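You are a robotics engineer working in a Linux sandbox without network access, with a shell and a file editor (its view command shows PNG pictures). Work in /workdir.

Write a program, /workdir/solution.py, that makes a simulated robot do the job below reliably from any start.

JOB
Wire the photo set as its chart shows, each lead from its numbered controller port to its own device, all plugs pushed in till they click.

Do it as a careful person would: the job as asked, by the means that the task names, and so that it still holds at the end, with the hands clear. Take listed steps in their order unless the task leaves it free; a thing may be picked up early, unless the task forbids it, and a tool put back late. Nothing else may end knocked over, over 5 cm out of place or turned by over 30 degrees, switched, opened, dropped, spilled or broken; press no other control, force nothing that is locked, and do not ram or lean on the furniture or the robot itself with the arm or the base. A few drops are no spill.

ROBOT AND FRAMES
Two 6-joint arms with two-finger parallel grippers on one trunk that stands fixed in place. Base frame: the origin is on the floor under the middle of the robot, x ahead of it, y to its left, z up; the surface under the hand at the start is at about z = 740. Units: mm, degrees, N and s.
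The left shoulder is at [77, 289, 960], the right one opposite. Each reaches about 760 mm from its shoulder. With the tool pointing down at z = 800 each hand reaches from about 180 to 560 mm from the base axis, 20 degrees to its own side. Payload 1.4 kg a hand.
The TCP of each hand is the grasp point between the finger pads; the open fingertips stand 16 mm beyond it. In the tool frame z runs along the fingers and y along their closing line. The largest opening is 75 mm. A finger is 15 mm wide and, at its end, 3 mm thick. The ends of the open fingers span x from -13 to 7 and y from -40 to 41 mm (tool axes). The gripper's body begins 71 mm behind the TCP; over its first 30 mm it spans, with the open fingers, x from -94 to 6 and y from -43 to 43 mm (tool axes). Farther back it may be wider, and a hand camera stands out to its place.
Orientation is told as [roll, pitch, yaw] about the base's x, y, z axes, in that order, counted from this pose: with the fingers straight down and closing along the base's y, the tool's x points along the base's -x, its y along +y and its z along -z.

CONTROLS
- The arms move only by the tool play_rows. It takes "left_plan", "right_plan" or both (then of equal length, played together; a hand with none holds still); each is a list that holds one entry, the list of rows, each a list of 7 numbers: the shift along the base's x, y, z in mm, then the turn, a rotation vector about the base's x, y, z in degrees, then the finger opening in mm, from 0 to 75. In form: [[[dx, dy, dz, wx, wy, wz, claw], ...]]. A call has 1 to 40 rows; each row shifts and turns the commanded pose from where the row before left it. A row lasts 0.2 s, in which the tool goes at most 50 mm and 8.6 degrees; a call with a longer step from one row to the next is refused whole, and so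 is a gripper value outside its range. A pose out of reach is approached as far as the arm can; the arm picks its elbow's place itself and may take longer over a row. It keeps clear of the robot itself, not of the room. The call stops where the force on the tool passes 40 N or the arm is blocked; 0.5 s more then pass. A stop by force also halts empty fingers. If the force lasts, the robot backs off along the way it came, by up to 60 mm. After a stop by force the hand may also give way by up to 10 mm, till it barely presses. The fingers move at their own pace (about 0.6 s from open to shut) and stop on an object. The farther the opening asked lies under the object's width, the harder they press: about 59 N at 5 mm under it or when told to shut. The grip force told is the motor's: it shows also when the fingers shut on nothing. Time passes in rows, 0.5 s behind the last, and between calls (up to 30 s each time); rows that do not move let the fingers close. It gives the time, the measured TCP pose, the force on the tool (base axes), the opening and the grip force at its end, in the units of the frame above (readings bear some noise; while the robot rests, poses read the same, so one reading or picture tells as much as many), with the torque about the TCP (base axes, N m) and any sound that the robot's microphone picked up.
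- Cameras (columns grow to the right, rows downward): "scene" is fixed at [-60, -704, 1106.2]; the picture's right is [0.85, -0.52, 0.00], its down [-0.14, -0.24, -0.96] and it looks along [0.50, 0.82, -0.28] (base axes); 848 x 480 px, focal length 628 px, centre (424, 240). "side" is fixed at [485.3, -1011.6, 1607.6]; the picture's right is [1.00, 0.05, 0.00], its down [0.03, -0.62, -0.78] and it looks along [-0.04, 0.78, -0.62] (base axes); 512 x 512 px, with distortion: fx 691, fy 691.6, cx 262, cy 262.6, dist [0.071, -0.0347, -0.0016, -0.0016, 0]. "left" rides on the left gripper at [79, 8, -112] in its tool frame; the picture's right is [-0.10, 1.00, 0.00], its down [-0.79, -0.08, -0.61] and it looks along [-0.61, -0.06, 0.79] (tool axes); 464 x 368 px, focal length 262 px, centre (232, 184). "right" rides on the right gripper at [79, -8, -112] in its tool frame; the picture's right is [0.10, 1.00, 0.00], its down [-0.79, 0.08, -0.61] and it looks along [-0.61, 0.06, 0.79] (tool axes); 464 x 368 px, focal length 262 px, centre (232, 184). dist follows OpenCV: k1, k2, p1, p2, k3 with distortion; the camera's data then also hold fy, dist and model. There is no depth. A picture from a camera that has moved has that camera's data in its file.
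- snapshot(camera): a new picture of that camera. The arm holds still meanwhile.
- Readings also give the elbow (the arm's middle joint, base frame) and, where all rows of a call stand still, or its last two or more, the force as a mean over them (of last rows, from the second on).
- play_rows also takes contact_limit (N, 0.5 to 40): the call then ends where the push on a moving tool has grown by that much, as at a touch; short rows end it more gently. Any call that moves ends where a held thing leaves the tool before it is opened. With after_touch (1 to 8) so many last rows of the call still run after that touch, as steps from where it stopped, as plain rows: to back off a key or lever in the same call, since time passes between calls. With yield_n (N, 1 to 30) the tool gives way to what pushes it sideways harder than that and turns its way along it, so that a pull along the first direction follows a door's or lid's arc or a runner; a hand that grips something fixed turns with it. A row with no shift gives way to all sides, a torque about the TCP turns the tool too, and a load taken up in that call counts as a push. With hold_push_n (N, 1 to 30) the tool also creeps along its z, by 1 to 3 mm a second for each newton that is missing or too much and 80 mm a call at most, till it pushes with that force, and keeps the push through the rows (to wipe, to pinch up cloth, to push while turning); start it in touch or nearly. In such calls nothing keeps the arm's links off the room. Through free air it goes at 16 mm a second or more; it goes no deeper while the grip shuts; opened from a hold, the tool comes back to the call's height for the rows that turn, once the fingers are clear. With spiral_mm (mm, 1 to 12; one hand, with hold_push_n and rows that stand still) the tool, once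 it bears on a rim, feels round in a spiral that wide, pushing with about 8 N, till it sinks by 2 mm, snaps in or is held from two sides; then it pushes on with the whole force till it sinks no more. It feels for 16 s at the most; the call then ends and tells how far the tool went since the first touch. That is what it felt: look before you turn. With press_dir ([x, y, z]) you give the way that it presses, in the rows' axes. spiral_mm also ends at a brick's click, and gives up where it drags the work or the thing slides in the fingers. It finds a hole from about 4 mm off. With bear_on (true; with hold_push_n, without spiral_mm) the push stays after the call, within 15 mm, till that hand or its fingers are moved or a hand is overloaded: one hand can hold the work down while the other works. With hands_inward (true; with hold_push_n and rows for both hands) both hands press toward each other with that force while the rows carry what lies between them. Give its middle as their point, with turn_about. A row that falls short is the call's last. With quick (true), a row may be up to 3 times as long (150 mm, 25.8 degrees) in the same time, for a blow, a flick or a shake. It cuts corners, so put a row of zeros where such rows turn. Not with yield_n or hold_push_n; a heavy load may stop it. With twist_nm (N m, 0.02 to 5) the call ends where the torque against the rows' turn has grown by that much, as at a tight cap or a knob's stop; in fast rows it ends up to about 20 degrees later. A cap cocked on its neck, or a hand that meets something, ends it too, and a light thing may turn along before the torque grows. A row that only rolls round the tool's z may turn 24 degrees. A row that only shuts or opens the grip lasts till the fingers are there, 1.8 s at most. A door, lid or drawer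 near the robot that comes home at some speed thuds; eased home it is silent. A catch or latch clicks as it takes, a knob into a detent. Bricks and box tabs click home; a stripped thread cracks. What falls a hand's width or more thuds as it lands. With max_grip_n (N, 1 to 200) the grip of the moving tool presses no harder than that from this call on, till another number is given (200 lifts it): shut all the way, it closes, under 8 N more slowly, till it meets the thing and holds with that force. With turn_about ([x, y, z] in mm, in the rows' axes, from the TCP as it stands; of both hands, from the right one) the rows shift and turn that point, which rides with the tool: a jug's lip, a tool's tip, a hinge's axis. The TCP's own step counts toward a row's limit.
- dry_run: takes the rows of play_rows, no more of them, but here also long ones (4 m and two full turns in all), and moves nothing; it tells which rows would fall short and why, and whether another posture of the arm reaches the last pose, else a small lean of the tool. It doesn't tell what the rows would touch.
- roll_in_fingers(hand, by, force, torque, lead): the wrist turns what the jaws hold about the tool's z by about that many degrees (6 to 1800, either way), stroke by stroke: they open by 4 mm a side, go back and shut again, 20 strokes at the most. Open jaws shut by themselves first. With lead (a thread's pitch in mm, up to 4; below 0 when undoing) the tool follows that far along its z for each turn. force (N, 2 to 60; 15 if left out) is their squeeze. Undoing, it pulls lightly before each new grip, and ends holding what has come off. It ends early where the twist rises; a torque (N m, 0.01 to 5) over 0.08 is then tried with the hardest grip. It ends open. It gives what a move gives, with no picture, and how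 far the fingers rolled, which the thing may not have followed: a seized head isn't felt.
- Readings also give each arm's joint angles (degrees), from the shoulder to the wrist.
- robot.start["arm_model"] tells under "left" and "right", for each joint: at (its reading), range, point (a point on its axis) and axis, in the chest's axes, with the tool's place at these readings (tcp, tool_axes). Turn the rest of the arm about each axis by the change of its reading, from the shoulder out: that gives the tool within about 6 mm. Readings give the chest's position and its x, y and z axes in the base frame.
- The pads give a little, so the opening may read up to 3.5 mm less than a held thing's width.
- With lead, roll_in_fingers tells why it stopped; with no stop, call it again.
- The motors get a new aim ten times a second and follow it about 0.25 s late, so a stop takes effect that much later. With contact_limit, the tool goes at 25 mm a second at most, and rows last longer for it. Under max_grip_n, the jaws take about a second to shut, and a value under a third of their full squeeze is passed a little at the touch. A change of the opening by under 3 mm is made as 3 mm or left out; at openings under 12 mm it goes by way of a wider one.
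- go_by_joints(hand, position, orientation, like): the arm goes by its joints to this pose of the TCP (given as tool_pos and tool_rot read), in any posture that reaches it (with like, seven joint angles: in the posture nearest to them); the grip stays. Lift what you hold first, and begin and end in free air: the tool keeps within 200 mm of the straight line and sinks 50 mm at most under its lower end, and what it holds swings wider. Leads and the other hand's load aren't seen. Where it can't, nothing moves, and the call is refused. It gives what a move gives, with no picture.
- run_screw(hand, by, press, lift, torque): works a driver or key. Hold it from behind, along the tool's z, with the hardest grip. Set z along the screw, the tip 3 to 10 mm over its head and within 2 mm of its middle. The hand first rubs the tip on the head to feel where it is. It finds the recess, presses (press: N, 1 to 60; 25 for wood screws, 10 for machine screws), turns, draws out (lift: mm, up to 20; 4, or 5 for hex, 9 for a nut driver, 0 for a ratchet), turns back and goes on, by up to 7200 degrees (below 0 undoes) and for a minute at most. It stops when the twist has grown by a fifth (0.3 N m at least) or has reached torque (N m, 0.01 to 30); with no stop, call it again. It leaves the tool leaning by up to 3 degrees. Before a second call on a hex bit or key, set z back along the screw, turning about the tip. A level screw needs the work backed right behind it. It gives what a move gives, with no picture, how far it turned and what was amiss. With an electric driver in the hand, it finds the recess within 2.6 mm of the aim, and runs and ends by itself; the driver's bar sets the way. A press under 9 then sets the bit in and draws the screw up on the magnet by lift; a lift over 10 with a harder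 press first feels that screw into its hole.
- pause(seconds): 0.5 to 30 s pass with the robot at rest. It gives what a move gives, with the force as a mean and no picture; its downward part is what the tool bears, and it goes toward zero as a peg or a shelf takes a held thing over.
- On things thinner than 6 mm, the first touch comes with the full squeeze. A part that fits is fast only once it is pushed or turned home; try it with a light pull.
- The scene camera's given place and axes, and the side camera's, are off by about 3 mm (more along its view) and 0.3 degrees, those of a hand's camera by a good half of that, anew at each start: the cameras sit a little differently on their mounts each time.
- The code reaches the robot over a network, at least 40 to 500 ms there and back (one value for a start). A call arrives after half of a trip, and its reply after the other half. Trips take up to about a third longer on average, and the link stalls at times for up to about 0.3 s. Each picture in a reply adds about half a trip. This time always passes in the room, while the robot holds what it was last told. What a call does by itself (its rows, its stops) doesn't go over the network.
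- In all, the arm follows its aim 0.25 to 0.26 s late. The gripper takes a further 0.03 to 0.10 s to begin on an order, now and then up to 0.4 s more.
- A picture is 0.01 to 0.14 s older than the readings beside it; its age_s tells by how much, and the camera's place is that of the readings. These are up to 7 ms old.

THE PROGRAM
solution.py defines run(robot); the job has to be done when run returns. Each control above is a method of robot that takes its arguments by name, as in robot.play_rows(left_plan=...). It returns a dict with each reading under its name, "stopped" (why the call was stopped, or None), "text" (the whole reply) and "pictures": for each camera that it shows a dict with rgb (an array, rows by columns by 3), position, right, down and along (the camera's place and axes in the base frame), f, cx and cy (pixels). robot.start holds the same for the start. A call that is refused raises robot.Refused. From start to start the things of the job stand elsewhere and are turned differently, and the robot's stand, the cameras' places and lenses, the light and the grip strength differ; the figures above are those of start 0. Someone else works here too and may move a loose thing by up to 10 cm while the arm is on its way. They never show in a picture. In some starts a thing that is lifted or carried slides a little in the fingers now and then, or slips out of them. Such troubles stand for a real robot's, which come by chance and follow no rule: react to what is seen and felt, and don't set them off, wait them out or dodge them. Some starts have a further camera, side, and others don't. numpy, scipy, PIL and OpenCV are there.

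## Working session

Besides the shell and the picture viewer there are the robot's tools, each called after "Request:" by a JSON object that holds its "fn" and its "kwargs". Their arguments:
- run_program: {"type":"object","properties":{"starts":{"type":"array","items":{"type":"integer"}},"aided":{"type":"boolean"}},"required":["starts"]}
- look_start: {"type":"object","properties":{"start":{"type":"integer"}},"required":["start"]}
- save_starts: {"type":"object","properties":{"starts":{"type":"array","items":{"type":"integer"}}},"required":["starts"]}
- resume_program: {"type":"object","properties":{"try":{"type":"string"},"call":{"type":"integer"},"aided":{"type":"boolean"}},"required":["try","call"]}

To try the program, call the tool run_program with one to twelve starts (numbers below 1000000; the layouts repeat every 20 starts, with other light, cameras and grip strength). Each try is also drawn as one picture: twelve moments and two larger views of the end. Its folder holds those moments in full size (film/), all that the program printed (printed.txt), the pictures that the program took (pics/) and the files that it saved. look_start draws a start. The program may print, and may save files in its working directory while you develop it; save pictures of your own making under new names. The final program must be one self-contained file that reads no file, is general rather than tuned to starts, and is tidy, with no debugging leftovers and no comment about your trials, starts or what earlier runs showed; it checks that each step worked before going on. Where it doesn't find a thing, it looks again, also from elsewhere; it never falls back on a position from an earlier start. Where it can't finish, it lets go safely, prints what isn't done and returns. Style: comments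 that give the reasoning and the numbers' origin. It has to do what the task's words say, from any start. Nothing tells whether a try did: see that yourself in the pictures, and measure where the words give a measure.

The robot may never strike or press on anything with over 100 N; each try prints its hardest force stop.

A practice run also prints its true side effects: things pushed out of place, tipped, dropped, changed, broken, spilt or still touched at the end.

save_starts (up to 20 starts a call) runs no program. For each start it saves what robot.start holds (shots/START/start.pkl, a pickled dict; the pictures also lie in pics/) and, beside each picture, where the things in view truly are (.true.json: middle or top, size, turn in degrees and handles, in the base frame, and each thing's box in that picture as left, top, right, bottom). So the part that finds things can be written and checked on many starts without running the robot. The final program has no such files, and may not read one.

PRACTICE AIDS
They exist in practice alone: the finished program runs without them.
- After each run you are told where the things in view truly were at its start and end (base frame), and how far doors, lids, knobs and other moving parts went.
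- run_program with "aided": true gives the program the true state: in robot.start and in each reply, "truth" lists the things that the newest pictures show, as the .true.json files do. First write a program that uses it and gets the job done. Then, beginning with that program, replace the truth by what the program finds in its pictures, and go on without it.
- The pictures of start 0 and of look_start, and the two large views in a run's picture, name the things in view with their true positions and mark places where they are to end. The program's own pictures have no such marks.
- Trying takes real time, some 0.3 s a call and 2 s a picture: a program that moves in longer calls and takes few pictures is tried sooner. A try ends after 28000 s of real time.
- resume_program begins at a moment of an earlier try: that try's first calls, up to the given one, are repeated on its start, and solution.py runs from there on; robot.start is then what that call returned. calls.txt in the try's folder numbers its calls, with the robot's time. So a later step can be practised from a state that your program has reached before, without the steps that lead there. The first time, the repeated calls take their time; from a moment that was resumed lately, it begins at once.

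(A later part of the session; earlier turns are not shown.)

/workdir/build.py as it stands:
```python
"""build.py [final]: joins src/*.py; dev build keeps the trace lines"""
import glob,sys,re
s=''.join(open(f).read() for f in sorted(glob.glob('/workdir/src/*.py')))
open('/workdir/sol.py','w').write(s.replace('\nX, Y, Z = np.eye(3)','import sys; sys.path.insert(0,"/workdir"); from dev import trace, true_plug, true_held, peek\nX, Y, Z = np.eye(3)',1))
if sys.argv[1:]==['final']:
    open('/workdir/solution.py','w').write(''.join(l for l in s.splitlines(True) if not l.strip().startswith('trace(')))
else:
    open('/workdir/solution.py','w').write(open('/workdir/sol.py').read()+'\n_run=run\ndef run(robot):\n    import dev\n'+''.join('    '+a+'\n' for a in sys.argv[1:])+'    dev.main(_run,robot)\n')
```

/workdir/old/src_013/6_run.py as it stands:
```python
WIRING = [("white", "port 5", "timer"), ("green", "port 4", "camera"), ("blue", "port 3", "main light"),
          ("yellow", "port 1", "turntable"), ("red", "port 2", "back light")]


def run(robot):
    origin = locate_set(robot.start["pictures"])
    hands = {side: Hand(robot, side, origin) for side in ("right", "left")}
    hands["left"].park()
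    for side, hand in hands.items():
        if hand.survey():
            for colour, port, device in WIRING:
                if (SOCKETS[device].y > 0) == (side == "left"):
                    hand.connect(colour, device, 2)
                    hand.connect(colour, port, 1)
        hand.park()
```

```bash
cd /workdir && cat src/2_vision.py
```

```text
# ----------------------------------------------------------------------------- vision

def sample(image, pixels):
    """Bilinear values of an image at any array of pixel places."""
    flat = np.nan_to_num(pixels).reshape(-1, 2).astype(np.float32)
    rows = np.pad(flat, ((0, 1024 - len(flat) % 1024), (0, 0))).reshape(-1, 1024, 2)
    values = cv2.remap(image, rows, None, cv2.INTER_LINEAR, borderMode=cv2.BORDER_REPLICATE)
    shape = image.shape[2:]
    return values.reshape((-1,) + shape)[:len(flat)].reshape(pixels.shape[:-1] + shape)


def ramp(values, low, high):
    return np.clip((values - low) / (high - low), 0, 1)


class View:
    """A picture and the place of its camera."""

    def __init__(self, picture):
        self.place = np.array(picture["position"], float)
        self.axes = tidy([picture["right"], picture["down"], picture["along"]])
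        self.focal = np.array([picture["f"], picture.get("fy", picture["f"])])
        self.centre = np.array([picture["cx"], picture["cy"]]) - 0.5
        self.dist = picture.get("dist")
        # In logarithms a shadow shifts the brightness and leaves the colour alone.  The
        # added 12 and 4 grey levels keep the grain of dark parts small.
        smooth = cv2.GaussianBlur(np.asarray(picture["rgb"], np.float32), (0, 0), 0.7)
        logs, finer = np.log(smooth + 12), np.log(smooth + 4)
        self.tone = np.dstack([logs.mean(2), logs[..., 0] - logs[..., 2]])   # light, warmth
        self.hue = np.dstack([finer[..., 0] - finer[..., 1], finer[..., 2] - finer[..., 1],
                              finer[..., 1]])
        self.free = np.ones(smooth.shape[:2], np.float32)
        self.free[[0, 1, -2, -1]] = self.free[:, [0, 1, -2, -1]] = 0

    def pixels(self, local):
        """Pixel places of points in the camera's axes; far off for those out of its view."""
        flat = local[..., :2] / np.maximum(local[..., 2:], 1)
        square = (flat ** 2).sum(-1, keepdims=True)
        if self.dist is not None:
            k1, k2, p1, p2, k3 = self.dist
            flat = (flat * (1 + square * (k1 + square * (k2 + square * k3))
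                            + 2 * (flat @ [p2, p1])[..., None]) + square * [p2, p1])
        return np.where((square < 2) & (local[..., 2:] > 20),
                        flat * self.focal + self.centre, -1e3)

    def project(self, points):
        return self.pixels((points - self.place) @ self.axes.T)

    def shows(self, pixels):
        return sample(self.free, pixels) > 0.99

    def cover(self, pieces, margin):
        """Marks convex things, given by their corners, as being in the way."""
        mask = np.zeros(self.free.shape, np.uint8)
        for corners in pieces:
            local = (corners.reshape(-1, 3) - self.place) @ self.axes.T
            pixels = local[:, :2] / np.maximum(local[:, 2:], 10) * self.focal + self.centre
            cv2.fillConvexPoly(mask, cv2.convexHull(pixels.round().astype(np.int32)), 1)
        self.free[cv2.dilate(mask, np.ones((2 * margin + 1,) * 2, np.uint8)) > 0] = 0

    def across(self, points, normals, tangents):
        """Pixel places of outline points, and the outline's outward direction there."""
        pixels = self.project(points)
        side = unit(self.project(points + tangents) - pixels) @ [[0, 1], [-1, 0]]
        outward = ((self.project(points + normals) - pixels) * side).sum(-1, keepdims=True)
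        return pixels, side * np.sign(outward)

    # ---- the set

    def edge_votes(self, pixels, sides):
        """For each set of outline pixels, how many lie on an edge of the right direction.
        Edges of over 3 % contrast count alike, so that print does not outvote outlines."""
        blurred = cv2.GaussianBlur(self.tone * np.float32([1, 2.5]), (0, 0), 1.8)
        gx, gy = (cv2.Sobel(blurred, cv2.CV_32F, *order) / 8 for order in ((1, 0), (0, 1)))
        xx, xy, yy = (gx * gx).sum(2), (gx * gy).sum(2), (gy * gy).sum(2)
        field = np.dstack([xx - yy, 2 * xy]) * (self.free / (xx + yy + 0.017 ** 2))[..., None]
        doubled = np.c_[sides[:, 0] ** 2 - sides[:, 1] ** 2, 2 * sides[:, 0] * sides[:, 1]]
        return np.concatenate([(sample(field, part) * doubled).sum((1, 2)) for part in pixels])

    def edge_matches(self, reach):
        """The set's outline against the picture, looked for within reach pixels.
        Gives points, pixel directions, misses in pixels and weights."""
        points, normals, tangents, pale = set_outline(self.place)
        pixels, sides = self.across(points, normals, tangents)
        keep = self.shows(pixels + 3 * sides) & self.shows(pixels - 3 * sides)
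        points, pixels, sides, pale = points[keep], pixels[keep], sides[keep], pale[keep]
        steps = span(reach + 1, 0.5)
        profile = sample(self.tone, pixels[:, None] + sides[:, None] * steps[:, None])
        light, warmth = (profile[:, 2:] - profile[:, :-2]).transpose(2, 0, 1)
        # Going outward, the picture gets lighter at a dark box, and warmer (wood) at both.
        rise = np.where(pale[:, None], 2.5 * warmth + 0.4 * np.abs(light), light + warmth)
        steps, inner = steps[2:-2], rise[:, 1:-1]
        peaks = (inner >= rise[:, :-2]) & (inner >= rise[:, 2:])
        liked = peaks * np.sqrt(np.maximum(inner, 0)) * np.exp(-0.5 * (steps / reach) ** 2)
        best, each = liked.argmax(1), np.arange(len(points))
        before, top, after = (rise[each, best + k] for k in range(3))
        shift = np.clip((before - after) / np.minimum(before - 2 * top + after, -1e-6), -1, 1)
        weight = ramp(top, 0.025, 0.12) * peaks[each, best]
        return points, sides, steps[best] + shift / 4, weight

    def ring_matches(self):
        """Like edge_matches, for the empty sockets within 300 mm (farther ones blur away).
        On dark boxes they show as light rings, on pale boxes as dark dots."""
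        found = []
        patch = grid(span(10.5, 0.5), span(10.5, 0.5)).reshape(43, 43, 2) @ [Y, Z]
        radii = np.linalg.norm(patch[10:-10, 10:-10], axis=-1)
        for name, socket in SOCKETS.items():
            point, ray = mouth(name), mouth(name) - self.place
            pixel = self.project(point)
            if np.linalg.norm(ray) > 300 or unit(ray)[0] < 0.45 or not self.shows(pixel):
                continue
            if socket.pale:
                shape = ramp(radii - (3.1 if socket.wide else 2.1), -0.8, 0.8)
            else:
                shape = np.exp(-((radii - (3.7 if socket.wide else 2.9)) / 0.9) ** 2)
            seen = sample(self.tone, self.project(point + patch))[..., 0]
            likeness = cv2.matchTemplate(seen, shape.astype(np.float32), cv2.TM_CCOEFF_NORMED)
            i, j = np.unravel_index(likeness.argmax(), likeness.shape)
            if likeness[i, j] > 0.55 and 0 < min(i, j) and max(i, j) < len(likeness) - 1:
                top = np.maximum(likeness[i - 1:i + 2, j - 1:j + 2] - 0.7 * likeness[i, j], 0)
                place = (patch[i + 10:i + 13, j + 10:j + 13] * top[..., None]).sum((0, 1))
                miss = self.project(point + place / top.sum()) - pixel
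                found += [np.r_[point, side, miss @ side, 1] for side in np.eye(2)]
        rows = np.array(found).reshape(-1, 7)
        return rows[:, :3], rows[:, 3:5], rows[:, 5], rows[:, 6]

    def match_set(self, reach):
        """Normal equations for a shift and turn of the camera that would lay the set onto
        the picture, and the counts of outline points that fit and that are in view."""
        edges = self.edge_matches(reach)
        # Points of one edge share their errors: about eight of them tell as much as a ring.
        groups = [(*edges[:3], edges[3] / 8)] + [self.ring_matches()] * (reach <= 6)
        points, sides, miss, weight = (np.concatenate(part) for part in zip(*groups))
        slope = np.stack([((self.project(points + 0.1 * axis) - self.project(points))
                           * sides).sum(1) * 10 for axis in (X, Y, Z)], 1)
        rows = -np.c_[slope, np.radians(np.cross(points - self.place, slope))]
        # A match is good to 0.4 px in the picture and 0.5 mm in the model.
        variance = 0.4 ** 2 + 0.5 ** 2 * (slope ** 2).sum(1)
        weight = weight / variance / (1 + miss ** 2 / (2 * variance + (reach / 3) ** 2)) ** 2
        fitting = (edges[3] * (np.abs(edges[2]) < 1.2)).sum()
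        return rows.T @ (rows * weight[:, None]), rows.T @ (weight * miss), fitting, len(edges[0])

    # ---- the plugs

    def table_hue(self):
        """The table's colour and brightness in this picture, or None if it hardly shows."""
        pixels = self.project(grid(np.arange(-230, -10, 6.0), span(500, 6), [0.0]))
        pixels = pixels[self.shows(pixels)]
        return np.median(sample(self.hue, pixels), 0) if len(pixels) > 100 else None

    def likeness(self, colour, table):
        """Per pixel, from 0 to 1: how much it looks like a lead of that colour."""
        hue, aim = self.hue - table.astype(np.float32), np.float32(COLOURS[colour])
        along = hue[..., :2] @ aim / (aim @ aim)
        aside = np.linalg.norm(hue[..., :2] - along[..., None] * aim, axis=-1)
        like = ramp(along, 0.25, 0.75) * ramp(aside - 0.25 * np.linalg.norm(aim), 0.2, 0.05)
        if colour == "white":
            # Black things are as neutral as white ones, and blue is "whiter than white".
            like *= ramp(hue[..., 2], -1.1, -0.5)
            like *= 1 - cv2.dilate(ramp(along, 1.7, 2.1), np.ones((5, 5), np.uint8))
        return like.astype(np.float32)

    def plug_outline(self, middle, axis, shifts, width):
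        """For each shift of a plug, places width pixels inside and outside its outline."""
        eye = self.place - middle
        side = unit(np.cross(axis, eye))
        up, front = np.cross(side, axis), np.sign(eye @ axis)
        rows = [np.r_[a * axis + sign * radius * side, sign * side, axis] for sign in (-1, 1)
                for a, radius in [(a, PLUG_RADIUS) for a in span(11, 2.75)]
                + [(-16, 3.3), (-19, 2.9), (-22, 2.5)]]
        # Of each end, half the rim is outline; the strain relief hides the rear one's middle.
        for end, angles in ((1, span(60, 15)), (-1, (-65, -55, -45, 45, 55, 65))):
            for c, s in zip(np.cos(np.radians(angles)), np.sin(np.radians(angles))):
                radial = -end * front * c * up + s * side
                rows.append(np.r_[end * (PLUG_HALF - 0.3) * axis + (PLUG_RADIUS - 0.4) * radial,
                                  end * axis, np.cross(axis, radial)])
        points, normals, tangents = np.split(np.array(rows), 3, axis=1)
        sides = width * self.across(middle + points, normals, tangents)[1]
        pixels = self.project(middle + points + shifts[:, None])
        return pixels - sides, pixels + sides

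    def plug_scores(self, like, middle, axis, shifts, width):
        """From 0 to 1 for each shift: how well a plug's outline parts its colour from the rest."""
        inner, outer = self.plug_outline(middle, axis, shifts, width)
        return ((sample(like, inner) - sample(like, outer)) * sample(self.free, inner)).mean(1)

    def fit_lying(self, like, plug, reach, swing):
        """The best fit of a plug on the table within reach mm and swing degrees of a guess."""
        best = plug
        for reach, swing in ((reach, swing), (reach / 5, swing / 3), (0.6, 1.5)):
            guess, best = best, None
            shifts = grid(span(reach, reach / 6), span(reach, reach / 6), [0.0])
            scale = self.focal[0] / np.linalg.norm(guess.middle - self.place)
            for angle in span(swing, swing / 3):
                axis = turn(angle * Z) @ guess.axis
                width = np.clip(reach * scale / 5, 1.3, 3.0)
                scores = self.plug_scores(like, guess.middle, axis, shifts, width)
                if best is None or scores.max() > best.score:
                    best = Plug(guess.middle + shifts[scores.argmax()], axis, scores.max())
        return best

    def fit_pitch(self, like, plug):
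        """A lying plug may point up or down, on a cable or by its own cable's twist; its middle
        is then higher.  Seen slantwise that changes its length.  It has to show clearly."""
        best, sight = plug, self.place - plug.middle
        for pitch in np.radians(span(25, 5)):
            axis = np.cos(pitch) * plug.axis + np.sin(pitch) * Z
            middle = plug.middle + sight * 15 * abs(np.sin(pitch)) / sight[2]
            shifts = grid(span(7, 0.7), span(1.2, 0.6)) @ [plug.axis, np.cross(Z, plug.axis)]
            scores = self.plug_scores(like, middle, axis, shifts, 1.3)
            if scores.max() > max(best.score, plug.score + 0.08):
                best = Plug(middle + shifts[scores.argmax()], axis, scores.max())
        return best

    def find_lying(self, like):
        """All plugs of a colour that lie on the table, the clearest first.  Beyond 480 mm, or
        from less than 25 degrees above the table, they are too small to be trusted."""
        spots = grid(np.arange(-360.0, -12, 2), span(560, 2), [PLUG_RADIUS])
        pixels, ranges = self.project(spots), np.linalg.norm(spots - self.place, axis=1)
        keep = (ranges < min(480, self.place[2] / 0.42)) & (sample(like * self.free, pixels) > 0.4)
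        spots, pixels, scale = spots[keep], pixels[keep], self.focal[0] / ranges[keep]
        # Only a plug is thick enough to fill a ring of 4.5 mm radius, from any side.
        ring = np.array([turn(angle * Z)[:2, 0] for angle in range(0, 360, 30)])
        around = [sample(like, pixels[:, None] + radius * scale[:, None, None] * ring).mean(1)
                  for radius in (4.5, 12)]
        thick, plugs = around[0] * (around[1] < 0.6), []
        while len(spots) and thick.max() > 0.55 and len(plugs) < 6:
            spot, fits = spots[thick.argmax()], []
            for angle in range(0, 360, 15):
                axis = turn(angle * Z) @ X
                shifts = grid(span(12, 2), span(3, 1.5)) @ [axis, np.cross(Z, axis)]
                scores = self.plug_scores(like, spot, axis, shifts, 2.0)
                fits.append(Plug(spot + shifts[scores.argmax()], axis, scores.max()))
            best = max(fits, key=lambda plug: plug.score + 0.4 * self.tail(like, plug))
            plugs.append(self.fit_lying(like, best, 3, 12))
            for done, radius in ((spot, 8), (plugs[-1].middle - 3 * plugs[-1].axis, 20)):
                thick[np.linalg.norm(spots - done, axis=1) < radius] = 0
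        plugs.sort(key=lambda plug: -plug.score)
        return [plug for k, plug in enumerate(plugs)
                if all(np.linalg.norm(plug.middle - other.middle) > 14 for other in plugs[:k])]

    def tail(self, like, plug):
        """From 0 to 1: how surely a cable leaves the plug's rear end, farther than a pin."""
        ways = np.array([turn(angle * Z) @ plug.axis for angle in span(25, 2.5)])
        points = plug.middle - np.arange(24, 50, 3.0)[:, None, None] * ways
        return sample(like * self.free, self.project(points)).max(1).mean()

    def fit_seated(self, like, name):
        """How far a plug stands out of a socket (0 when home), and the score of that fit."""
        shifts = grid(np.arange(-14, 3.1, 0.5), span(3.5, 0.5), [0.0])
        fits = []
        for angle in span(9, 3):
            axis = turn(angle * Z) @ X
            scores = self.plug_scores(like, mouth(name) - PLUG_HALF * axis, axis, shifts, 1.5)
            fits.append((-shifts[scores.argmax(), 0], scores.max()))
        return max(fits, key=lambda fit: fit[1])

    def held_share(self, like, frame, tilt):
        """From 0 to 1: how much of a colour shows where a held plug's rear end has to be."""
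        axis, side = frame[1] @ held_axis(tilt), frame[1] @ Y
        points = frame[0] + grid([-13.0, -17, -21], span(2, 2)) @ [axis, side]
        shifts = grid(span(6, 1), span(2, 1)) @ [np.cross(axis, side), side]
        return sample(like, self.project(points + shifts[:, None])).mean(1).max()


def locate_set(pictures):
    """The set's origin in the base frame: the place on the table where its outline gathers
    most votes in the fixed cameras.  It stands square to the robot and within its reach."""
    places = grid(np.arange(420, 640, 3.0), span(240, 3), [TABLE_HEIGHT])
    guess, votes = places.mean(0), 0
    for view in (View(pictures[name]) for name in ("scene", "side") if name in pictures):
        points, normals, tangents, _ = set_outline(view.place - guess, step=8)
        sides = view.across(points + guess, normals, tangents)[1]
        votes = votes + view.edge_votes((view.project(points + part[:, None])
                                         for part in np.array_split(places, 12)), sides)
    return places[votes.argmax()]
```

```bash
cd /workdir && cat src/4_hand.py
```

```text
# -------------------------------------------------------------------- handling the plugs

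# Opening to leave a plug, or to take one that lies askew.  Else the fingers come down 19 mm
# apart: with 4 mm to spare on each side, they seldom catch a cable that lies beside it.
OPEN, SLIM = 24, 19
# What the fingers read on a plug alone (about 10.9); a miss or a second plug reads otherwise.
ON_PLUG = (9.5, 12.3)
# Scores of a plug's fit in a picture: a clear one has 0.55 to 0.9, a half hidden one less,
# and crossing cables or the odd patch of a pale box up to 0.5.
CLEAR, SEEN = 0.53, 0.4
# The hand leans back by one of these, or its body would meet the boxes before the plug does.
TILTS = [35, 39, 42]
# Beyond this lean, the camera would be on the table before the fingertips.
MOST_TILT = 46

# How a plug is held: its height over GRIP, and the hand's tilt that levels it.
Held = namedtuple("Held", "height tilt")


def raised(pose, height):
    return pose + np.r_[height * Z, 0, 0, 0]


def backed(pose, length):
    """A pose drawn back along the fingers."""
    return pose - np.r_[length * attitude(*pose[3:]) @ Z, 0, 0, 0]


def heading(plug):
    return np.degrees(np.arctan2(plug.axis[1], plug.axis[0]))


def pitch_of(plug):
    return np.degrees(np.arcsin(plug.axis[2]))


def levelled(plug):
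    return Plug(np.r_[plug.middle[:2], PLUG_RADIUS], unit(plug.axis * [1, 1, 0]), plug.score)


class Aim:
    """Places a held plug by the tip of its pin, counted from a socket's mouth."""

    def __init__(self, name, held, roll, tilt):
        self.name, self.roll, self.tilt = name, roll, tilt
        self.pin = 9 if SOCKETS[name].wide else 13.5
        self.tip = attitude(0, 0, held.tilt).T @ [PLUG_HALF + self.pin, 0, held.height]
        self.point = GRIP + self.tip

    def pose(self, place, rock=np.zeros(3)):
        rotation = turn(rock) @ attitude(0, self.roll, self.tilt)
        return np.r_[mouth(self.name) + place - rotation @ self.tip, angles_of(rotation)]

    def place(self, frame):
        return frame[0] + frame[1] @ self.tip - mouth(self.name)


class Hand(Arm):
    """An arm with the skills of the job."""

    def __init__(self, robot, side, origin):
        super().__init__(robot, side, origin)
        self.outward = 1 if side == "left" else -1
        self.table, self.last_seen, self.home = None, {}, set()

    def park(self):
        """High and to its own side, out of the other arm's way."""
        place = np.array([290, 450 * self.outward, 930]) - self.cal[ORIGIN]
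        return self.travel(np.r_[place, 0, 0, 10])

    def first_fit(self, poses):
        """The first of some poses that the arm can take with room to spare, in a list."""
        fitting = (pose for pose in poses if self.fits(np.array(pose, float), hand_skin(OPEN), 12))
        return [np.array(pose, float) for pose in itertools.islice(fitting, 1)]

    def overviews(self):
        """From 320 mm up, the camera takes in 500 mm of the row and the table before it."""
        return sum((self.first_fit((-225, self.outward * y, 195, 0, 0, tilt) for tilt in (3, 12, 20))
                    for y in (330, 160, -10)), [])

    def above(self, place, aside=0):
        """A pose that shows a place from nearly straight above, if there is one.  The hand faces
        along the row, so that its body stays off the lights and its fingers hide nothing near
        the boxes.  To a far place it has to lean back."""
        return self.first_fit(
            (min(max(place[0], -230), back) - aside, place[1] + (10 + 3 * tilt - aside) * self.outward,
             125, -yaw * self.outward, 0, tilt)
            for tilt, yaw, back in itertools.product((0, 12, 24), (80, 60, 40), (-85, -115, -145)))

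    def survey(self):
        """Calibrates on the overviews and on nearer views with the wrist in working postures."""
        out = self.outward
        near = [(-110, 100 * out, 130, -70 * out, 0, 0), (-120, 30 * out, 85, 0, -15 * out, 35),
                (-140, 170 * out, 95, -30 * out, 10 * out, 38), (-140, 300 * out, 100, 10 * out, 0, 33)]
        self.gap = OPEN
        for shift in (0, -25):
            views = [self.snap() for pose in self.overviews() + near
                     if self.travel(np.add(pose, [shift, shift, 0, 0, 0, 0]))]
            if views and self.calibrate(views):
                for colour in COLOURS:
                    plugs = [plug for view in views[:3] for plug in self.lying(view, colour)]
                    if plugs:
                        self.last_seen[colour] = max(plugs, key=lambda plug: plug.score).middle
                trace("SURVEY", self.side, self.cal[ZERO], self.cal[PLAY], self.cal[ORIGIN], {c: p[:2].round().tolist() for c, p in self.last_seen.items()})
                return True
        return False

    # ---- finding

    def likeness(self, view, colour):
        table = view.table_hue()
        self.table = self.table if table is None else table
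        return view.likeness(colour, self.table)

    def hide_seated(self, view):
        """From above, a plug in a socket could pass for one on the table."""
        view.cover([mouth(name) + grid((-36.0, 4), (-6, 6), (-6, 6)) for name in self.home], 2)
        return view

    def lying(self, view, colour):
        return [plug for plug in view.find_lying(self.likeness(view, colour)) if plug.score > SEEN]

    def find(self, colour, duds=()):
        """Looks for a lead's loose plugs where they were last seen, then all over, till one
        shows clearly.  Duds are places to pass over.  Gives the best view and its plugs."""
        place = self.last_seen.get(colour, np.array([-120.0, 170 * self.outward, 0]))
        spots = sorted(grid([-120.0], span(400, 200)), key=lambda spot: abs(spot[1] - place[1]))
        wide = sorted(self.overviews(), key=lambda pose: abs(pose[1] - place[1]))
        best = None, []
        for pose in itertools.chain(self.above(place), wide, *map(self.above, spots[:4])):
            if self.travel(pose):
                view = self.hide_seated(self.look())
                plugs = [plug for plug in self.lying(view, colour)
                         if all(np.linalg.norm(plug.middle - dud) > 12 for dud in duds)]
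                trace("  found", colour, [(p.middle[:2].round().tolist(), round(heading(p)), round(float(p.score), 2), true_plug(colour, self.cal[ORIGIN], p.middle)) for p in plugs])
                if plugs and plugs[0].score > CLEAR:
                    return view, [plug for plug in plugs if plug.score > CLEAR]
                if plugs and not (best[1] and best[1][0].score > plugs[0].score):
                    best = view, plugs[:1]
        return best

    # ---- picking up

    def plan_grasp(self, plug, tilt, way=0, swing=24):
        """The pose that takes a plug with the fingertips on the table, or None; with way 180, from
        its front.  Near a box or the wrist's limit the hand leans aside or turns by up to swing
        degrees; the closing fingers then turn the plug."""
        choices = sorted(grid(span(swing, 8), span(15, 5)), key=lambda c: abs(c[0]) + 2 * abs(c[1]))
        for room, (yaw, roll) in itertools.product((8, 4), choices):
            pose = np.r_[plug.middle[:2], PLUG_RADIUS, wrap(heading(plug) + way + yaw), roll,
                         min(tilt + pitch_of(plug) * (not way), MOST_TILT)]
            if all(self.fits(raised(pose, height), hand_skin(OPEN), room) for height in (0, 35)):
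                return pose
        return None

    def hover(self, colour, plug, plan, least):
        """Looks at a plug from 35 mm over the pose that plan gives for it.  What the camera
        shows from there hardly depends on the calibration.  Gives the plug as it lies now, or
        None if it scores under least or keeps moving away."""
        for _ in range(3):
            pose = plan(plug)
            if pose is None:                     # the caller has to move it first
                return plug
            if not self.travel(raised(pose, 35)):
                return None
            view, before = self.hide_seated(self.look()), plug
            like = self.likeness(view, colour)
            plug = view.fit_pitch(like, view.fit_lying(like, levelled(plug), 9, 15))
            trace("  close", colour, plug.middle, heading(plug), pitch_of(plug), plug.score, true_plug(colour, self.cal[ORIGIN], plug.middle), close=(colour, plug))
            if plug.score < least:
                return None
            if np.linalg.norm((plug.middle - before.middle)[:2]) < 7:
                return plug
        return None

    def close(self):
        """Shuts gently, so that a plug can settle, and only then with the whole force.
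        Tells whether there is one plug between the fingers."""
        self.grip(0, max_grip_n=20)
        if ON_PLUG[0] < self.opening() < ON_PLUG[1] + 4:
            self.grip(0, max_grip_n=200)
        trace("GRIP", self.opening(), self.reply[self.side + "_grip_force"], self.pose())
        return self.holds()

    def holds(self):
        return self.gap == 0 and ON_PLUG[0] < self.opening() < ON_PLUG[1]

    def pick(self, plug, pose, wide):
        """Takes a plug off the table.  Tells how it sits in the fingers, or None."""
        askew = abs(wrap(2 * (pose[3] - heading(plug)))) > 10
        self.gap = OPEN + 3 * askew if wide or askew else SLIM
        # The table sets the height, and the arm's softness needs 4 N to be sure of it.
        if not (self.move(raised(pose, 8), 8) and self.move(raised(pose, -1), 3, -4 * Z)
                and self.close()):
            self.let_go()
            return None
        # The pads' give leaves a plug about 1.5 mm higher than it lay.
        held = Held(plug.middle[2] - PLUG_RADIUS + 1.5, self.pose()[5] - pitch_of(plug))
        self.move(raised(self.pose(), 55), 14)
        return held

    def carries(self, colour, held):
        """Whether the plug is still in the fingers, and no other lead's was taken for it."""
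        view = self.look()
        shares = {name: view.held_share(self.likeness(view, name), self.frame(), held.tilt)
                  for name in COLOURS}
        trace("  held", colour, held.height, held.tilt, shares[colour], max(shares.values()), true_held(colour, self), held=(colour, held, true_held(colour, self)))
        return self.holds() and shares[colour] > max(shares.values()) - 0.4

    def let_go(self):
        """Takes the push off, opens, and draws the fingers back along themselves."""
        self.follow([self.links()] * 3)
        self.grip(OPEN)
        self.move(backed(self.pose(), 35), 10)

    def lay_down(self, colour, pose):
        self.last_seen[colour] = pose[:3] if self.holds() else self.pose()[:3]
        if self.holds() and self.travel(raised(pose, 25)):
            self.move(raised(pose, -1), 5, -3 * Z)
        self.let_go()

    def clear_places(self, view, plug):
        """Where a plug could be laid instead, the best first: free of leads, near, and turned
        toward the boxes.  Gives each place with the turn that leads to it."""
        clutter, options = np.max([self.likeness(view, colour) for colour in COLOURS], 0), []
        for angle, dx, dy in grid(-np.sign(heading(plug)) * np.array([0, 25, 50]),
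                                  [40, 0, -40, -70, -100], span(60, 30)):
            goal = Plug(plug.middle + [dx, dy, 0], turn(angle * Z) @ plug.axis, 1)
            if -215 < goal.middle[0] < -55:                     # the table ends at -250
                spots = grid(span(24, 2), span(16, 2)) @ [goal.axis, np.cross(Z, goal.axis)]
                pixels = view.project(goal.middle + spots)
                cover = np.where(view.shows(pixels), sample(clutter, pixels), 0.08).mean()
                options.append((cover + (np.hypot(dx, dy) + abs(heading(goal))) / 1000, angle, goal))
        return [option[1:] for option in sorted(options, key=lambda option: option[0])]

    def relocate(self, colour, view, plug, tilt, least):
        """Moves a plug that cannot be taken as its socket needs: takes it any way that the hand
        fits, and lays it where it can.  Tells whether it did."""
        plug = levelled(plug)
        plans = [functools.partial(self.plan_grasp, tilt=lean, way=way, swing=swing)
                 for swing in (8, 24) for lean in (15, 0, 32) for way in (0, 180)]
        starts = [(plan, pose) for plan in plans if (pose := plan(plug)) is not None]
        goals = (option for option in self.clear_places(view, plug)
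                 if starts and self.plan_grasp(option[1], tilt, swing=0) is not None)
        for angle, goal in goals:
            for plan, start in starts:
                end = np.r_[goal.middle, start[3] + angle, 0, start[5]]
                if self.fits(end, hand_skin(OPEN), 8) and abs(end[3]) < 180:
                    plug = self.hover(colour, plug, plan, least)
                    start = None if plug is None else plan(plug)
                    trace("RELOCATE", colour, start, end)
                    if start is None or self.pick(plug, start, False) is None:
                        return False
                    self.lay_down(colour, end)
                    return True
        return False

    def fetch(self, colour, names):
        """Gets hold of one of a lead's loose plugs, for one of its open sockets.  The plug nearer
        to the boxes is for the first of them, the device, so that the cable does not cross
        itself.  Gives the socket, the hold, and the pose where the plug lay; or None."""
        duds, misses = [], 0
        for attempt in range(10):
            view, plugs = self.find(colour, duds[:-1])      # a dud gets a second look
            if not plugs:
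                return None
            plugs = sorted(plugs[:len(names)], key=lambda plug: -plug.middle[0])
            self.last_seen[colour] = np.mean([plug.middle for plug in plugs], 0)
            options = [(plug, name, self.stance(name, TILTS)[1]) for plug, name in zip(plugs, names)]
            ready = [option for option in options if self.plan_grasp(option[0], option[2]) is not None]
            plug, name, tilt = (ready or options[::-1])[misses // 2 % len(ready or options)]
            least = CLEAR if attempt < 2 else SEEN
            if not ready:
                misses += not self.relocate(colour, view, plug, tilt, least)
                continue
            seen = self.hover(colour, plug, functools.partial(self.plan_grasp, tilt=tilt), least)
            if seen is None:
                duds += [plug.middle] * (attempt >= 2)
                continue
            pose = self.plan_grasp(seen, tilt)
            if pose is None:
                misses += not self.relocate(colour, view, seen, tilt, least)
                continue
            held = self.pick(seen, pose, misses % 2)
            if held is not None and self.carries(colour, held):
                return name, held, pose
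            if held is not None:
                self.lay_down(colour, pose)
            misses += 1
        return None

    # ---- plugging in

    def stance(self, name, tilts):
        """The roll and tilt that best keep the hand's body off the lights and the camera with
        the plug home, and the room that they leave; 18 mm is all that the rocking needs."""
        skin, options = hand_skin(12), [(-np.inf, 0, tilts[0], 0)]
        for roll, tilt in grid(span(40, 5), tilts):
            pose = np.r_[mouth(name) - PLUG_HALF * X, 0, roll, tilt]
            links = self.links_for(pose)
            if links is not None and (self.within(links, 8) == links).all():
                room = self.room(links, skin[skin[:, 2] < -45])
                options.append((min(room, 18) - 0.05 * abs(roll) - 0.2 * tilt, roll, tilt, room))
        return max(options)[1:]

    def aim_at(self, name, held):
        """The aim that levels the plug; or, if that leaves no room, nearly levels it."""
        for off in (0, 2, -2, 4, -4, 7, -7):
            roll, tilt, room = self.stance(name, [held.tilt + off])
            if room > 8:
                return Aim(name, held, roll, tilt)
        return None

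    def rock(self, aim, place, force, nod=4.0):
        """Pushes the plug at a place.  Pushed straight it jams half way; circling twice by 4
        degrees about its tip it walks in.  A push of over 12 N ends within the call, since the
        robot takes an arm that stands under it for blocked.  Gives where the tip is then."""
        phases, swell = np.arange(1, 21) * np.pi / 5, ramp(10 - np.abs(np.arange(-9, 11)), 0, 3)
        rocks = swell[:, None] * np.c_[0 * phases, nod * np.cos(phases), 4 * np.sin(phases)]
        path = [self.links_for(aim.pose(place, rock), self.links()) for rock in rocks]
        forces = np.linspace(force, min(force, 12), 4)[np.r_[[0] * 20, 1:4 if force > 12 else 1]]
        if all(links is not None for links in path):
            self.follow(path + path[-1:] * (len(forces) - 20), np.outer(forces, X), aim.point)
        at = aim.place(self.frame())
        trace("PUSH", force, at, self.pose()[3:] - [0, aim.roll, aim.tilt], self.heard, self.reply[self.side + "_contact_force"], self.opening(), peek(self, aim.name))
        return at

    def seek(self, aim, width):
        """Feels for the socket: the pin bears on the box with 3 N and sweeps down and up in lanes
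        1.2 mm apart (it catches from 1.7 mm off), from width mm right of the socket to the left.
        Gives the place on the box's face where the pin went in, or None."""
        lane, reach = -width, 15
        if not (self.move(aim.pose([-18, lane, 13]), 8) and self.move(aim.pose([-5, lane, 12]), 5)
                and self.move(aim.pose([1, lane, 12]), 2, 3 * X, aim.point)):
            return None
        at = aim.place(self.frame())
        trace("TOUCH", aim.name, aim.roll, at)
        faces, bias = [at[0]], np.zeros(3)       # bias: by the cable's pull and friction
        for k in range(int(2.5 * width) + 9):
            way, face = 1 if k % 2 else -1, np.median(faces)
            if not self.move(aim.pose([face + 1, lane, way * reach] - bias), 4.5, 3 * X, aim.point):
                return None
            before, at = at, aim.place(self.frame())
            trace("SWEEP", lane, at)
            if not self.holds():
                return None
            # A pin that stays behind the hand, or sinks in, may have caught.  If so, it goes in
            # by 2 mm or more under 7 N; on the bare face it seems to by 0.3 mm.
            if way * at[2] < 8.5 or at[0] > face + 2:
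                place = np.array([face, at[1], at[2] - 2 * way])
                if self.rock(aim, place + 5 * X, 7)[0] > face + 1.5 or self.clicked():
                    return place
                reach = min(reach + 1.5, 19)
            else:
                faces.append(at[0])
            middle = (before + at) / 2
            bias = np.clip(bias + [0, 0.4 * (middle[1] - lane), 0.2 * middle[2]], -6, 6)
            if middle[1] > width + 2.5:          # the pin trails the hand by about that much
                break
            lane += 1.2 * (middle[1] < lane + 1.5)
        return None

    def push(self, aim, place):
        """Works a caught plug home, and tells whether it stayed in the socket.  The force grows
        till the click, to well over the 25 N that a plug may need, and the nodding grows in case
        the plug sits crooked in the fingers."""
        for force, nod in ((12, 4), (16, 4), (20, 4), (23, 6), (26, 8), (28, 4), (30, 6)):
            if self.clicked():
                break
            at = self.rock(aim, place + aim.pin * X, force, nod)
            if not self.clicked() and not (np.linalg.norm(at[1:] - place[1:]) < 9 and self.holds()
                                           and at[0] > place[0] - 2):
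                return False
        return True

    def clicked(self):
        return "snap" in self.heard

    def insert(self, colour, name, held, origin):
        """Takes the held plug into a socket and lets go, or else lays it back where it came from.
        Tells whether it is in the socket."""
        aim, self.heard = self.aim_at(name, held), ""
        for width in (3.6, 6, 8) if aim else ():
            if not (self.travel(aim.pose([-35, -4, 28])) and self.carries(colour, held)):
                break
            place = self.seek(aim, width)
            if place is not None and self.push(aim, place):
                self.let_go()
                return True
            self.move(self.pose() - [25, 0, 0, 0, 0, 0], 6)
        self.lay_down(colour, origin)
        return False

    def press_home(self, colour, name):
        """Takes a plug anew that sticks in a socket, about 6 mm short, which sets the hand square
        to it, and pushes it on.  The fingers reach 4 mm lower, in case it droops.  Without a
        click it is tried by a pull of 5 N, and laid down if it comes.  Tells whether it is fast."""
        roll, tilt, _ = self.stance(name, TILTS)
        aim, self.heard = Aim(name, Held(4, tilt), roll, tilt), ""
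        pose = aim.pose([aim.pin - 6, 0, 0])
        if not self.travel(backed(pose, 35)):
            return False
        self.look()
        if self.move(backed(pose, 10), 8) and self.move(pose, 3) and self.close():
            self.push(aim, aim.place(self.frame()) - (aim.pin - 6) * X)
            if not self.clicked():
                self.move(pose - [25, 0, 0, 0, 0, 0], 5)
                if self.pose()[0] < pose[0] - 12:
                    self.lay_down(colour, np.r_[-90, SOCKETS[name].y, PLUG_RADIUS, 0, 0, tilt])
                    return False
        fast = self.holds()
        self.let_go()
        return fast

    def connect(self, colour, names):
        """Plugs a lead into those of its sockets that are still open."""
        for _ in range(6):
            names = [name for name in names if name not in self.home]
            taken = self.fetch(colour, names) if names else None
            if taken is None:
                return
            name = taken[0]
            if self.insert(colour, *taken) and (self.clicked() or self.press_home(colour, name)):
                self.home.add(name)
            trace("RESULT", colour, name, name in self.home)

    def check(self, colour, name, other):
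        """Looks whether a plug is still home, from two sides if need be, and mends or notes what
        is amiss.  Home ones measure up to 2.5 mm out, stuck ones 6.  A plug that cables or glare
        hide is trusted, unless it turns up on the table.  Tells whether all was well."""
        fits = []
        for pose in self.above(mouth(name)) + self.above(mouth(name), 30):
            if self.travel(pose):
                view = self.look()
                fits.append(view.fit_seated(self.likeness(view, colour), name))
                trace("SEATED", colour, name, *fits[-1], true_plug(colour, self.cal[ORIGIN], mouth(name)), seated=(colour, name))
                if fits[-1][0] < 3.5 and fits[-1][1] > SEEN:
                    return True
        if any(score > CLEAR for _, score in fits):
            if not self.press_home(colour, name):
                self.home.remove(name)
            return False
        if other in self.home and any(plug.score > CLEAR for plug in self.find(colour)[1]):
            self.home.remove(name)
            return False
        return True
```

```bash
cd /workdir && cat src/5_chart.py src/6_run.py
```

```text
# --------------------------------------------------------------------------- the chart
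# It leans on a stand behind the controller.  Places on it are (down, right) from its middle,
# as measured in straightened pictures: a dark strip with the ports' numbers in rising order,
# and in each row a bar in the lead's colour that leads to a frame with the device's name.

CHART_SLOPE, CHART_HEIGHT = 60.0, 133.0
CHART_ROWS = -54 + 43.1 * np.arange(5)
BAR_BELOW_ROW, NAME_MIDDLE = 7.5, 119.0
NAME_SIZES = [(132, 16), (132, 21), (105, 24)]          # short names are printed larger
PORTS = [name for name in SOCKETS if name.startswith("port")]
DEVICES = [name for name in SOCKETS if name not in PORTS]


def on_chart(view, stand, downs, rights):
    """The pixel places of a mesh on a chart that stands at (x, y, z, yaw)."""
    axes = turn(stand[3] * Z) @ turn(-CHART_SLOPE * Y)
    mesh = grid(downs, rights).reshape(len(downs), len(rights), 2)
    return view.project(stand[:3] - mesh @ axes.T[:2])


def ink(view, pixels, step):
    """From 0 to 1: how much darker each place is than the paper within 40 mm of it."""
    light, size = sample(view.tone, pixels)[..., 0], int(80 / step) | 1
    paper = cv2.morphologyEx(cv2.blur(light, (3, 3)), cv2.MORPH_CLOSE, np.ones((size, size)))
    return np.where(view.shows(pixels), ramp(paper - light, 0, 0.5), np.float32(0.25))


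def find_chart(view):
    """Where the chart stands, and its likeness (up to 1) to the print that all rows share."""
    downs, rights = np.arange(-84, 146, 2.0), np.arange(-196, 204, 2.0)
    down, right = np.meshgrid(downs, rights, indexing="ij")
    in_row = (down - CHART_ROWS[0] + 21.5) % 43.1 - 21.5
    inside = (np.abs(down - CHART_ROWS[2]) < 108).astype(np.float32)
    pattern = inside * np.select(
        [np.abs(right + 148) < 29,                                            # strip
         (np.abs(right + 38) < 80) & (np.abs(in_row - BAR_BELOW_ROW) < 4),    # bars
         (np.abs(right + 38) < 35) & (np.abs(in_row + 8) < 8),                # their words
         (np.abs(right - NAME_MIDDLE) < 66) & (np.abs(in_row) < 9)],          # names
        np.float32([0.9, 0.7, 0.45, 0.55]))

    def match(stand, reach):
        """The best shift of the pattern in the plane of a stand."""
        pixels = on_chart(view, stand, *[np.arange(line[0] - more, line[-1] + more + 1, 2)
                                         for line, more in zip((downs, rights), reach)])
        scores = cv2.matchTemplate(ink(view, pixels, 2), pattern, cv2.TM_CCOEFF_NORMED)
        shift = 2 * np.array(np.unravel_index(scores.argmax(), scores.shape)) - reach
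        axes = turn(stand[3] * Z) @ turn(-CHART_SLOPE * Y)
        return stand - np.r_[shift @ axes.T[:2], 0], scores.max()

    stands = grid(np.arange(200, 380, 20.0), [0.0], [CHART_HEIGHT], span(12, 4))
    stand = max((match(stand, (24, 160)) for stand in stands), key=lambda fit: fit[1])[0]
    stands = stand + grid(span(16, 8), [0.0], [0.0], span(4, 1))
    return max((match(stand, (16, 16)) for stand in stands), key=lambda fit: fit[1])


def lettering(name, size):
    """A name in capitals, stretched to a size, 1 px to the mm."""
    canvas, x = np.zeros((160, 1000), np.uint8), 20
    for word in name.upper().split():
        cv2.putText(canvas, word, (x, 120), cv2.FONT_HERSHEY_SIMPLEX, 4, 255, 11)
        x = np.flatnonzero(canvas.any(0))[-1] + 30
    left, top, width, height = cv2.boundingRect(canvas)
    word = cv2.resize(canvas[top:top + height, left:left + width].astype(np.float32), size,
                      interpolation=cv2.INTER_AREA)
    spare = np.subtract((26, 136), word.shape)
    return cv2.GaussianBlur(np.pad(word, np.c_[spare // 2, spare - spare // 2]), (0, 0), 1.5)


def chart_votes(view):
    """For each row, how well each colour and each device's name fits it; zeros for what is
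    not in view."""
    votes = np.zeros((2, 5, 5))
    stand, score = find_chart(view)
    trace("CHART", stand, score, chart=())
    for row, down in enumerate(CHART_ROWS if score > 0.5 else []):
        bar, paper = (on_chart(view, stand, down + below + span(1.5, 1.5), span(70, 4) - 38)
                      for below in (BAR_BELOW_ROW, 19))
        if view.shows(bar).mean() > 0.7:
            hue = np.median(sample(view.hue, bar) - sample(view.hue, paper), (0, 1))[:2]
            # Print is paler than plastic, so only the kind of colour counts.
            kinds = unit(np.subtract(list(COLOURS.values()), COLOURS["white"]))
            votes[0, row] = 1 - np.linalg.norm(hue / max(np.linalg.norm(hue), 0.2) - kinds, axis=1)
        field = on_chart(view, stand, down + span(17, 1), NAME_MIDDLE + span(74, 1))
        if view.shows(field).all():
            dark = -np.exp(sample(view.tone, field)[..., 0])
            votes[1, row] = [max(cv2.matchTemplate(dark, lettering(name, size), cv2.TM_CCOEFF_NORMED).max()
                                 for size in NAME_SIZES) for name in DEVICES]
    return votes


def read_chart(hand):
    """The leads as (colour, port, device), or None.  The hand looks from under its fingers, and
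    from other places till every row is read; right readings score over 0.75, wrong ones under
    0.7.  Each colour and device occurs once, and a lead's two sockets are of one size."""
    votes = np.zeros((2, 5, 5))
    for y, tilt in ((0, 56.5), (-60, 60), (40, 53), (-30, 50), (0, 63)):
        if votes.max(2).min() < 0.6 and hand.travel(np.array([-40, y, 250, 0, 0, tilt])):
            votes = np.maximum(votes, chart_votes(hand.snap()))
    if (votes.max(2) < 0.6).sum(1).max() > 1:        # a single row follows from the others
        return None
    votes[1] -= [[SOCKETS[port].wide != SOCKETS[name].wide for name in DEVICES] for port in PORTS]
    colours, devices = (max(itertools.permutations(range(5)), key=lambda order: table[range(5), order].sum())
                        for table in votes)
    return [(list(COLOURS)[i], port, DEVICES[j]) for port, i, j in zip(PORTS, colours, devices)]


# ---------------------------------------------------------------------------- the job

def wire(hand, leads):
    """Connects some leads, then looks at every socket, till a round finds nothing amiss."""
    for _ in range(3):
        for colour, port, device in leads:
            hand.connect(colour, [device, port])
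        if all([name in hand.home and hand.check(colour, name, other) for colour, port, device in leads
                for name, other in ((device, port), (port, device))]):
            return


def run(robot):
    origin = locate_set(robot.start["pictures"])
    hands = [Hand(robot, side, origin) for side in ("right", "left")]
    hands[1].park()
    leads = None
    for hand in hands:
        if hand.survey():
            leads = leads or read_chart(hand)
            trace("LEADS", leads)
            # Each arm serves the devices on its side, the nearest first, so that no finished
            # cable hangs before an empty socket.
            wire(hand, sorted((lead for lead in leads or [] if SOCKETS[lead[2]].y * hand.outward > 0),
                              key=lambda lead: abs(SOCKETS[lead[2]].y)))
        hand.park()
    if leads is None:
        print("Not done: the set was not found, or its chart could not be read.")
    for colour, *names in leads or []:
        for name in set(names) - hands[0].home - hands[1].home:
            print(f"Not done: the {colour} lead is not home in the {name}.")
```

```bash
cd /workdir && cat lays.py t19.py summ.py && python build.py "dev.PEEK=True"
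```

```text
from vv import *
import json,glob
LAY={}
for s in range(20):
    st=pickle.load(open(f'shots/{s}/start.pkl','rb')); o=locate_set(st['pictures']); o=np.array([540 if o[0]>515 else 490,min((-130,-80,-30,20,70),key=lambda v:abs(v-o[1])),740.])
    T={}
    for f in glob.glob(f'shots/{s}/pics/*.true.json'):
        j=json.load(open(f)); j=j if isinstance(j,list) else j.get('things',j)
        for t in j:
            if 'plug' in t['name'] or 'lead' in t['name']: T[t['name'],tuple(t['centre'])]=t
    LAY[s]=dict(o=o,start={k:v for k,v in st.items()},plugs=[(t['name'].split()[0],np.array(t['centre'])-o,wrap(t['yaw']+90)) for t in T.values() if 'plug' in t['name']],leads={t['name'].split()[0]:np.array(t['centre'])-o for t in T.values() if 'lead' in t['name']})
pickle.dump(LAY,open('lays.pkl','wb'))
C=dict(red=(0,0,255),yellow=(0,200,220),blue=(255,80,0),green=(0,160,0),white=(120,120,120))
ims=[]
for s,L in LAY.items():
    k=0.33; im=np.full((135,380,3),255,np.uint8); P=lambda p:(int(190-p[1]*k),int(35-p[0]*k))
    for b in LANDMARKS[:6]: cv2.rectangle(im,P(b.middle-b.half),P(b.middle+b.half),(60,60,60),1)
    for c,p,h in L['plugs']:
        d=np.array([np.cos(np.radians(h)),np.sin(np.radians(h)),0]); cv2.line(im,P(p-13*d),P(p+13*d),C[c],4); cv2.line(im,P(p),P(p+28*d),(0,0,0),1)
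        if c in L['leads']:
            m=np.mean([q for cc,q,_ in L['plugs'] if cc==c],0); ln=dict(white=330,yellow=370,green=500,red=600,blue=620)[c]/2-20; cv2.line(im,P(p),P(p-ln*d),C[c],1)
    cv2.circle(im,P([-240,-L['o'][1]]),3,(255,0,255),-1)
    cv2.putText(im,f"{s} x{L['o'][0]:.0f} y{L['o'][1]:.0f}",(2,12),0,.42,(255,0,255),1); cv2.rectangle(im,(0,0),(379,134),(200,200,200),1); ims.append(im)
cv2.imwrite('view/a.png',np.vstack([np.hstack(ims[i:i+4]) for i in range(0,20,4)]))
from vv import *
import time,json,glob
class F: pass
for s in range(20):
    st=pickle.load(open(f'shots/{s}/start.pkl','rb')); R=F(); R.start=st; o=locate_set(st['pictures']); o=np.array([540 if o[0]>515 else 490,min((-130,-80,-30,20,70),key=lambda v:abs(v-o[1])),740.])
    T={}
    for f in glob.glob(f'shots/{s}/pics/*.true.json'):
        j=json.load(open(f)); j=j if isinstance(j,list) else j.get('things',j)
        for t in j:
            if 'plug' in t['name']: T[tuple(t['centre'])]=t
    H={side:Hand(R,side,o) for side in('left','right')}; out=[]; t0=time.time()
    for t in T.values():
        c=t['name'].split()[0]; h=H['left' if c in('red','yellow') else 'right']; a=np.radians(t['yaw']+90); p=Plug(np.r_[(t['centre']-o)[:2],5.75],np.array([np.cos(a),np.sin(a),0]),1)
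        g=h.plan_grasp(p,42 if c=='green' else 35)
        if g is None or abs(wrap(g[3]-heading(p)))>1 or g[4]: out.append((c,p.middle[:2].round().astype(int).tolist(),round(heading(p)),None if g is None else (round(wrap(g[3]-heading(p))),int(g[4]))))
    st_=[(n[:4],)+tuple(int(v) for v in H['left' if SOCKETS[n].y>20 else 'right'].stance(n,TILTS)) for n in ('back light','timer','camera','main light')]
    ab=[n for n in SOCKETS if (h:=H['left' if SOCKETS[n].y>20 else 'right']) and (abs((p:=h.above(mouth(n)))[3])!=80 or p[0]!=-85)]
    print(s,o[:2],out,st_ if s<6 else [x for x in st_ if x[3]<9],ab,round(time.time()-t0,1))
"""summ.py out.txt : compact event list"""
import sys,re
for f in sys.argv[1:]:
    o=[];n=0
    for l in open(f):
        t,l=(l.split(' ',1)+[''])[:2]; l=re.sub(r' +',' ',l.strip()).replace('[ ','[').replace(' ]',']'); w=l.split()
        if not w: continue
        c=t.split('/')[-1]
        if w[0]=='SURVEY': o.append('\n'+' '.join(w[:2]))
        elif w[0]=='TOUCH': o.append('T')
        elif w[0]=='SWEEP': o.append('~')
        elif w[0]=='PUSH': o.append('p')
        elif w[0]=='GRIP': o.append(' G'+w[1])
        elif w[0]=='SLIDE': o.append(f' SL@{c}')
        elif w[0]=='STOPPED': o.append(f' STOP@{c}')
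        elif w[0]=='crowd' and float(w[1])>15: o.append(' cr'+str(int(float(w[1]))))
        elif w[0]=='close': o.append(' c' if float(w[w.index('tails')-1])>.42 else ' c!')
        elif w[0]=='SEATED': m=re.search(r'SEATED (\w+) (.*?) (-?[\d.]+) (-?[\d.]+) [\[N]',l); o.append(f' S({m.group(3)},{m.group(4)})')
        elif w[0]=='RESULT': o.append(f" ={w[1][0]}-{''.join(w[2:-1])[:5]}:{w[-1][0]}@{c} |")
        elif w[-1]=='FAILED': o.append(' F'+w[0][0])
    print(f,re.sub(r'~+',lambda m:f'~{len(m.group())}',re.sub(r'p{2,}',lambda m:f'p{len(m.group())}',''.join(o))))
```

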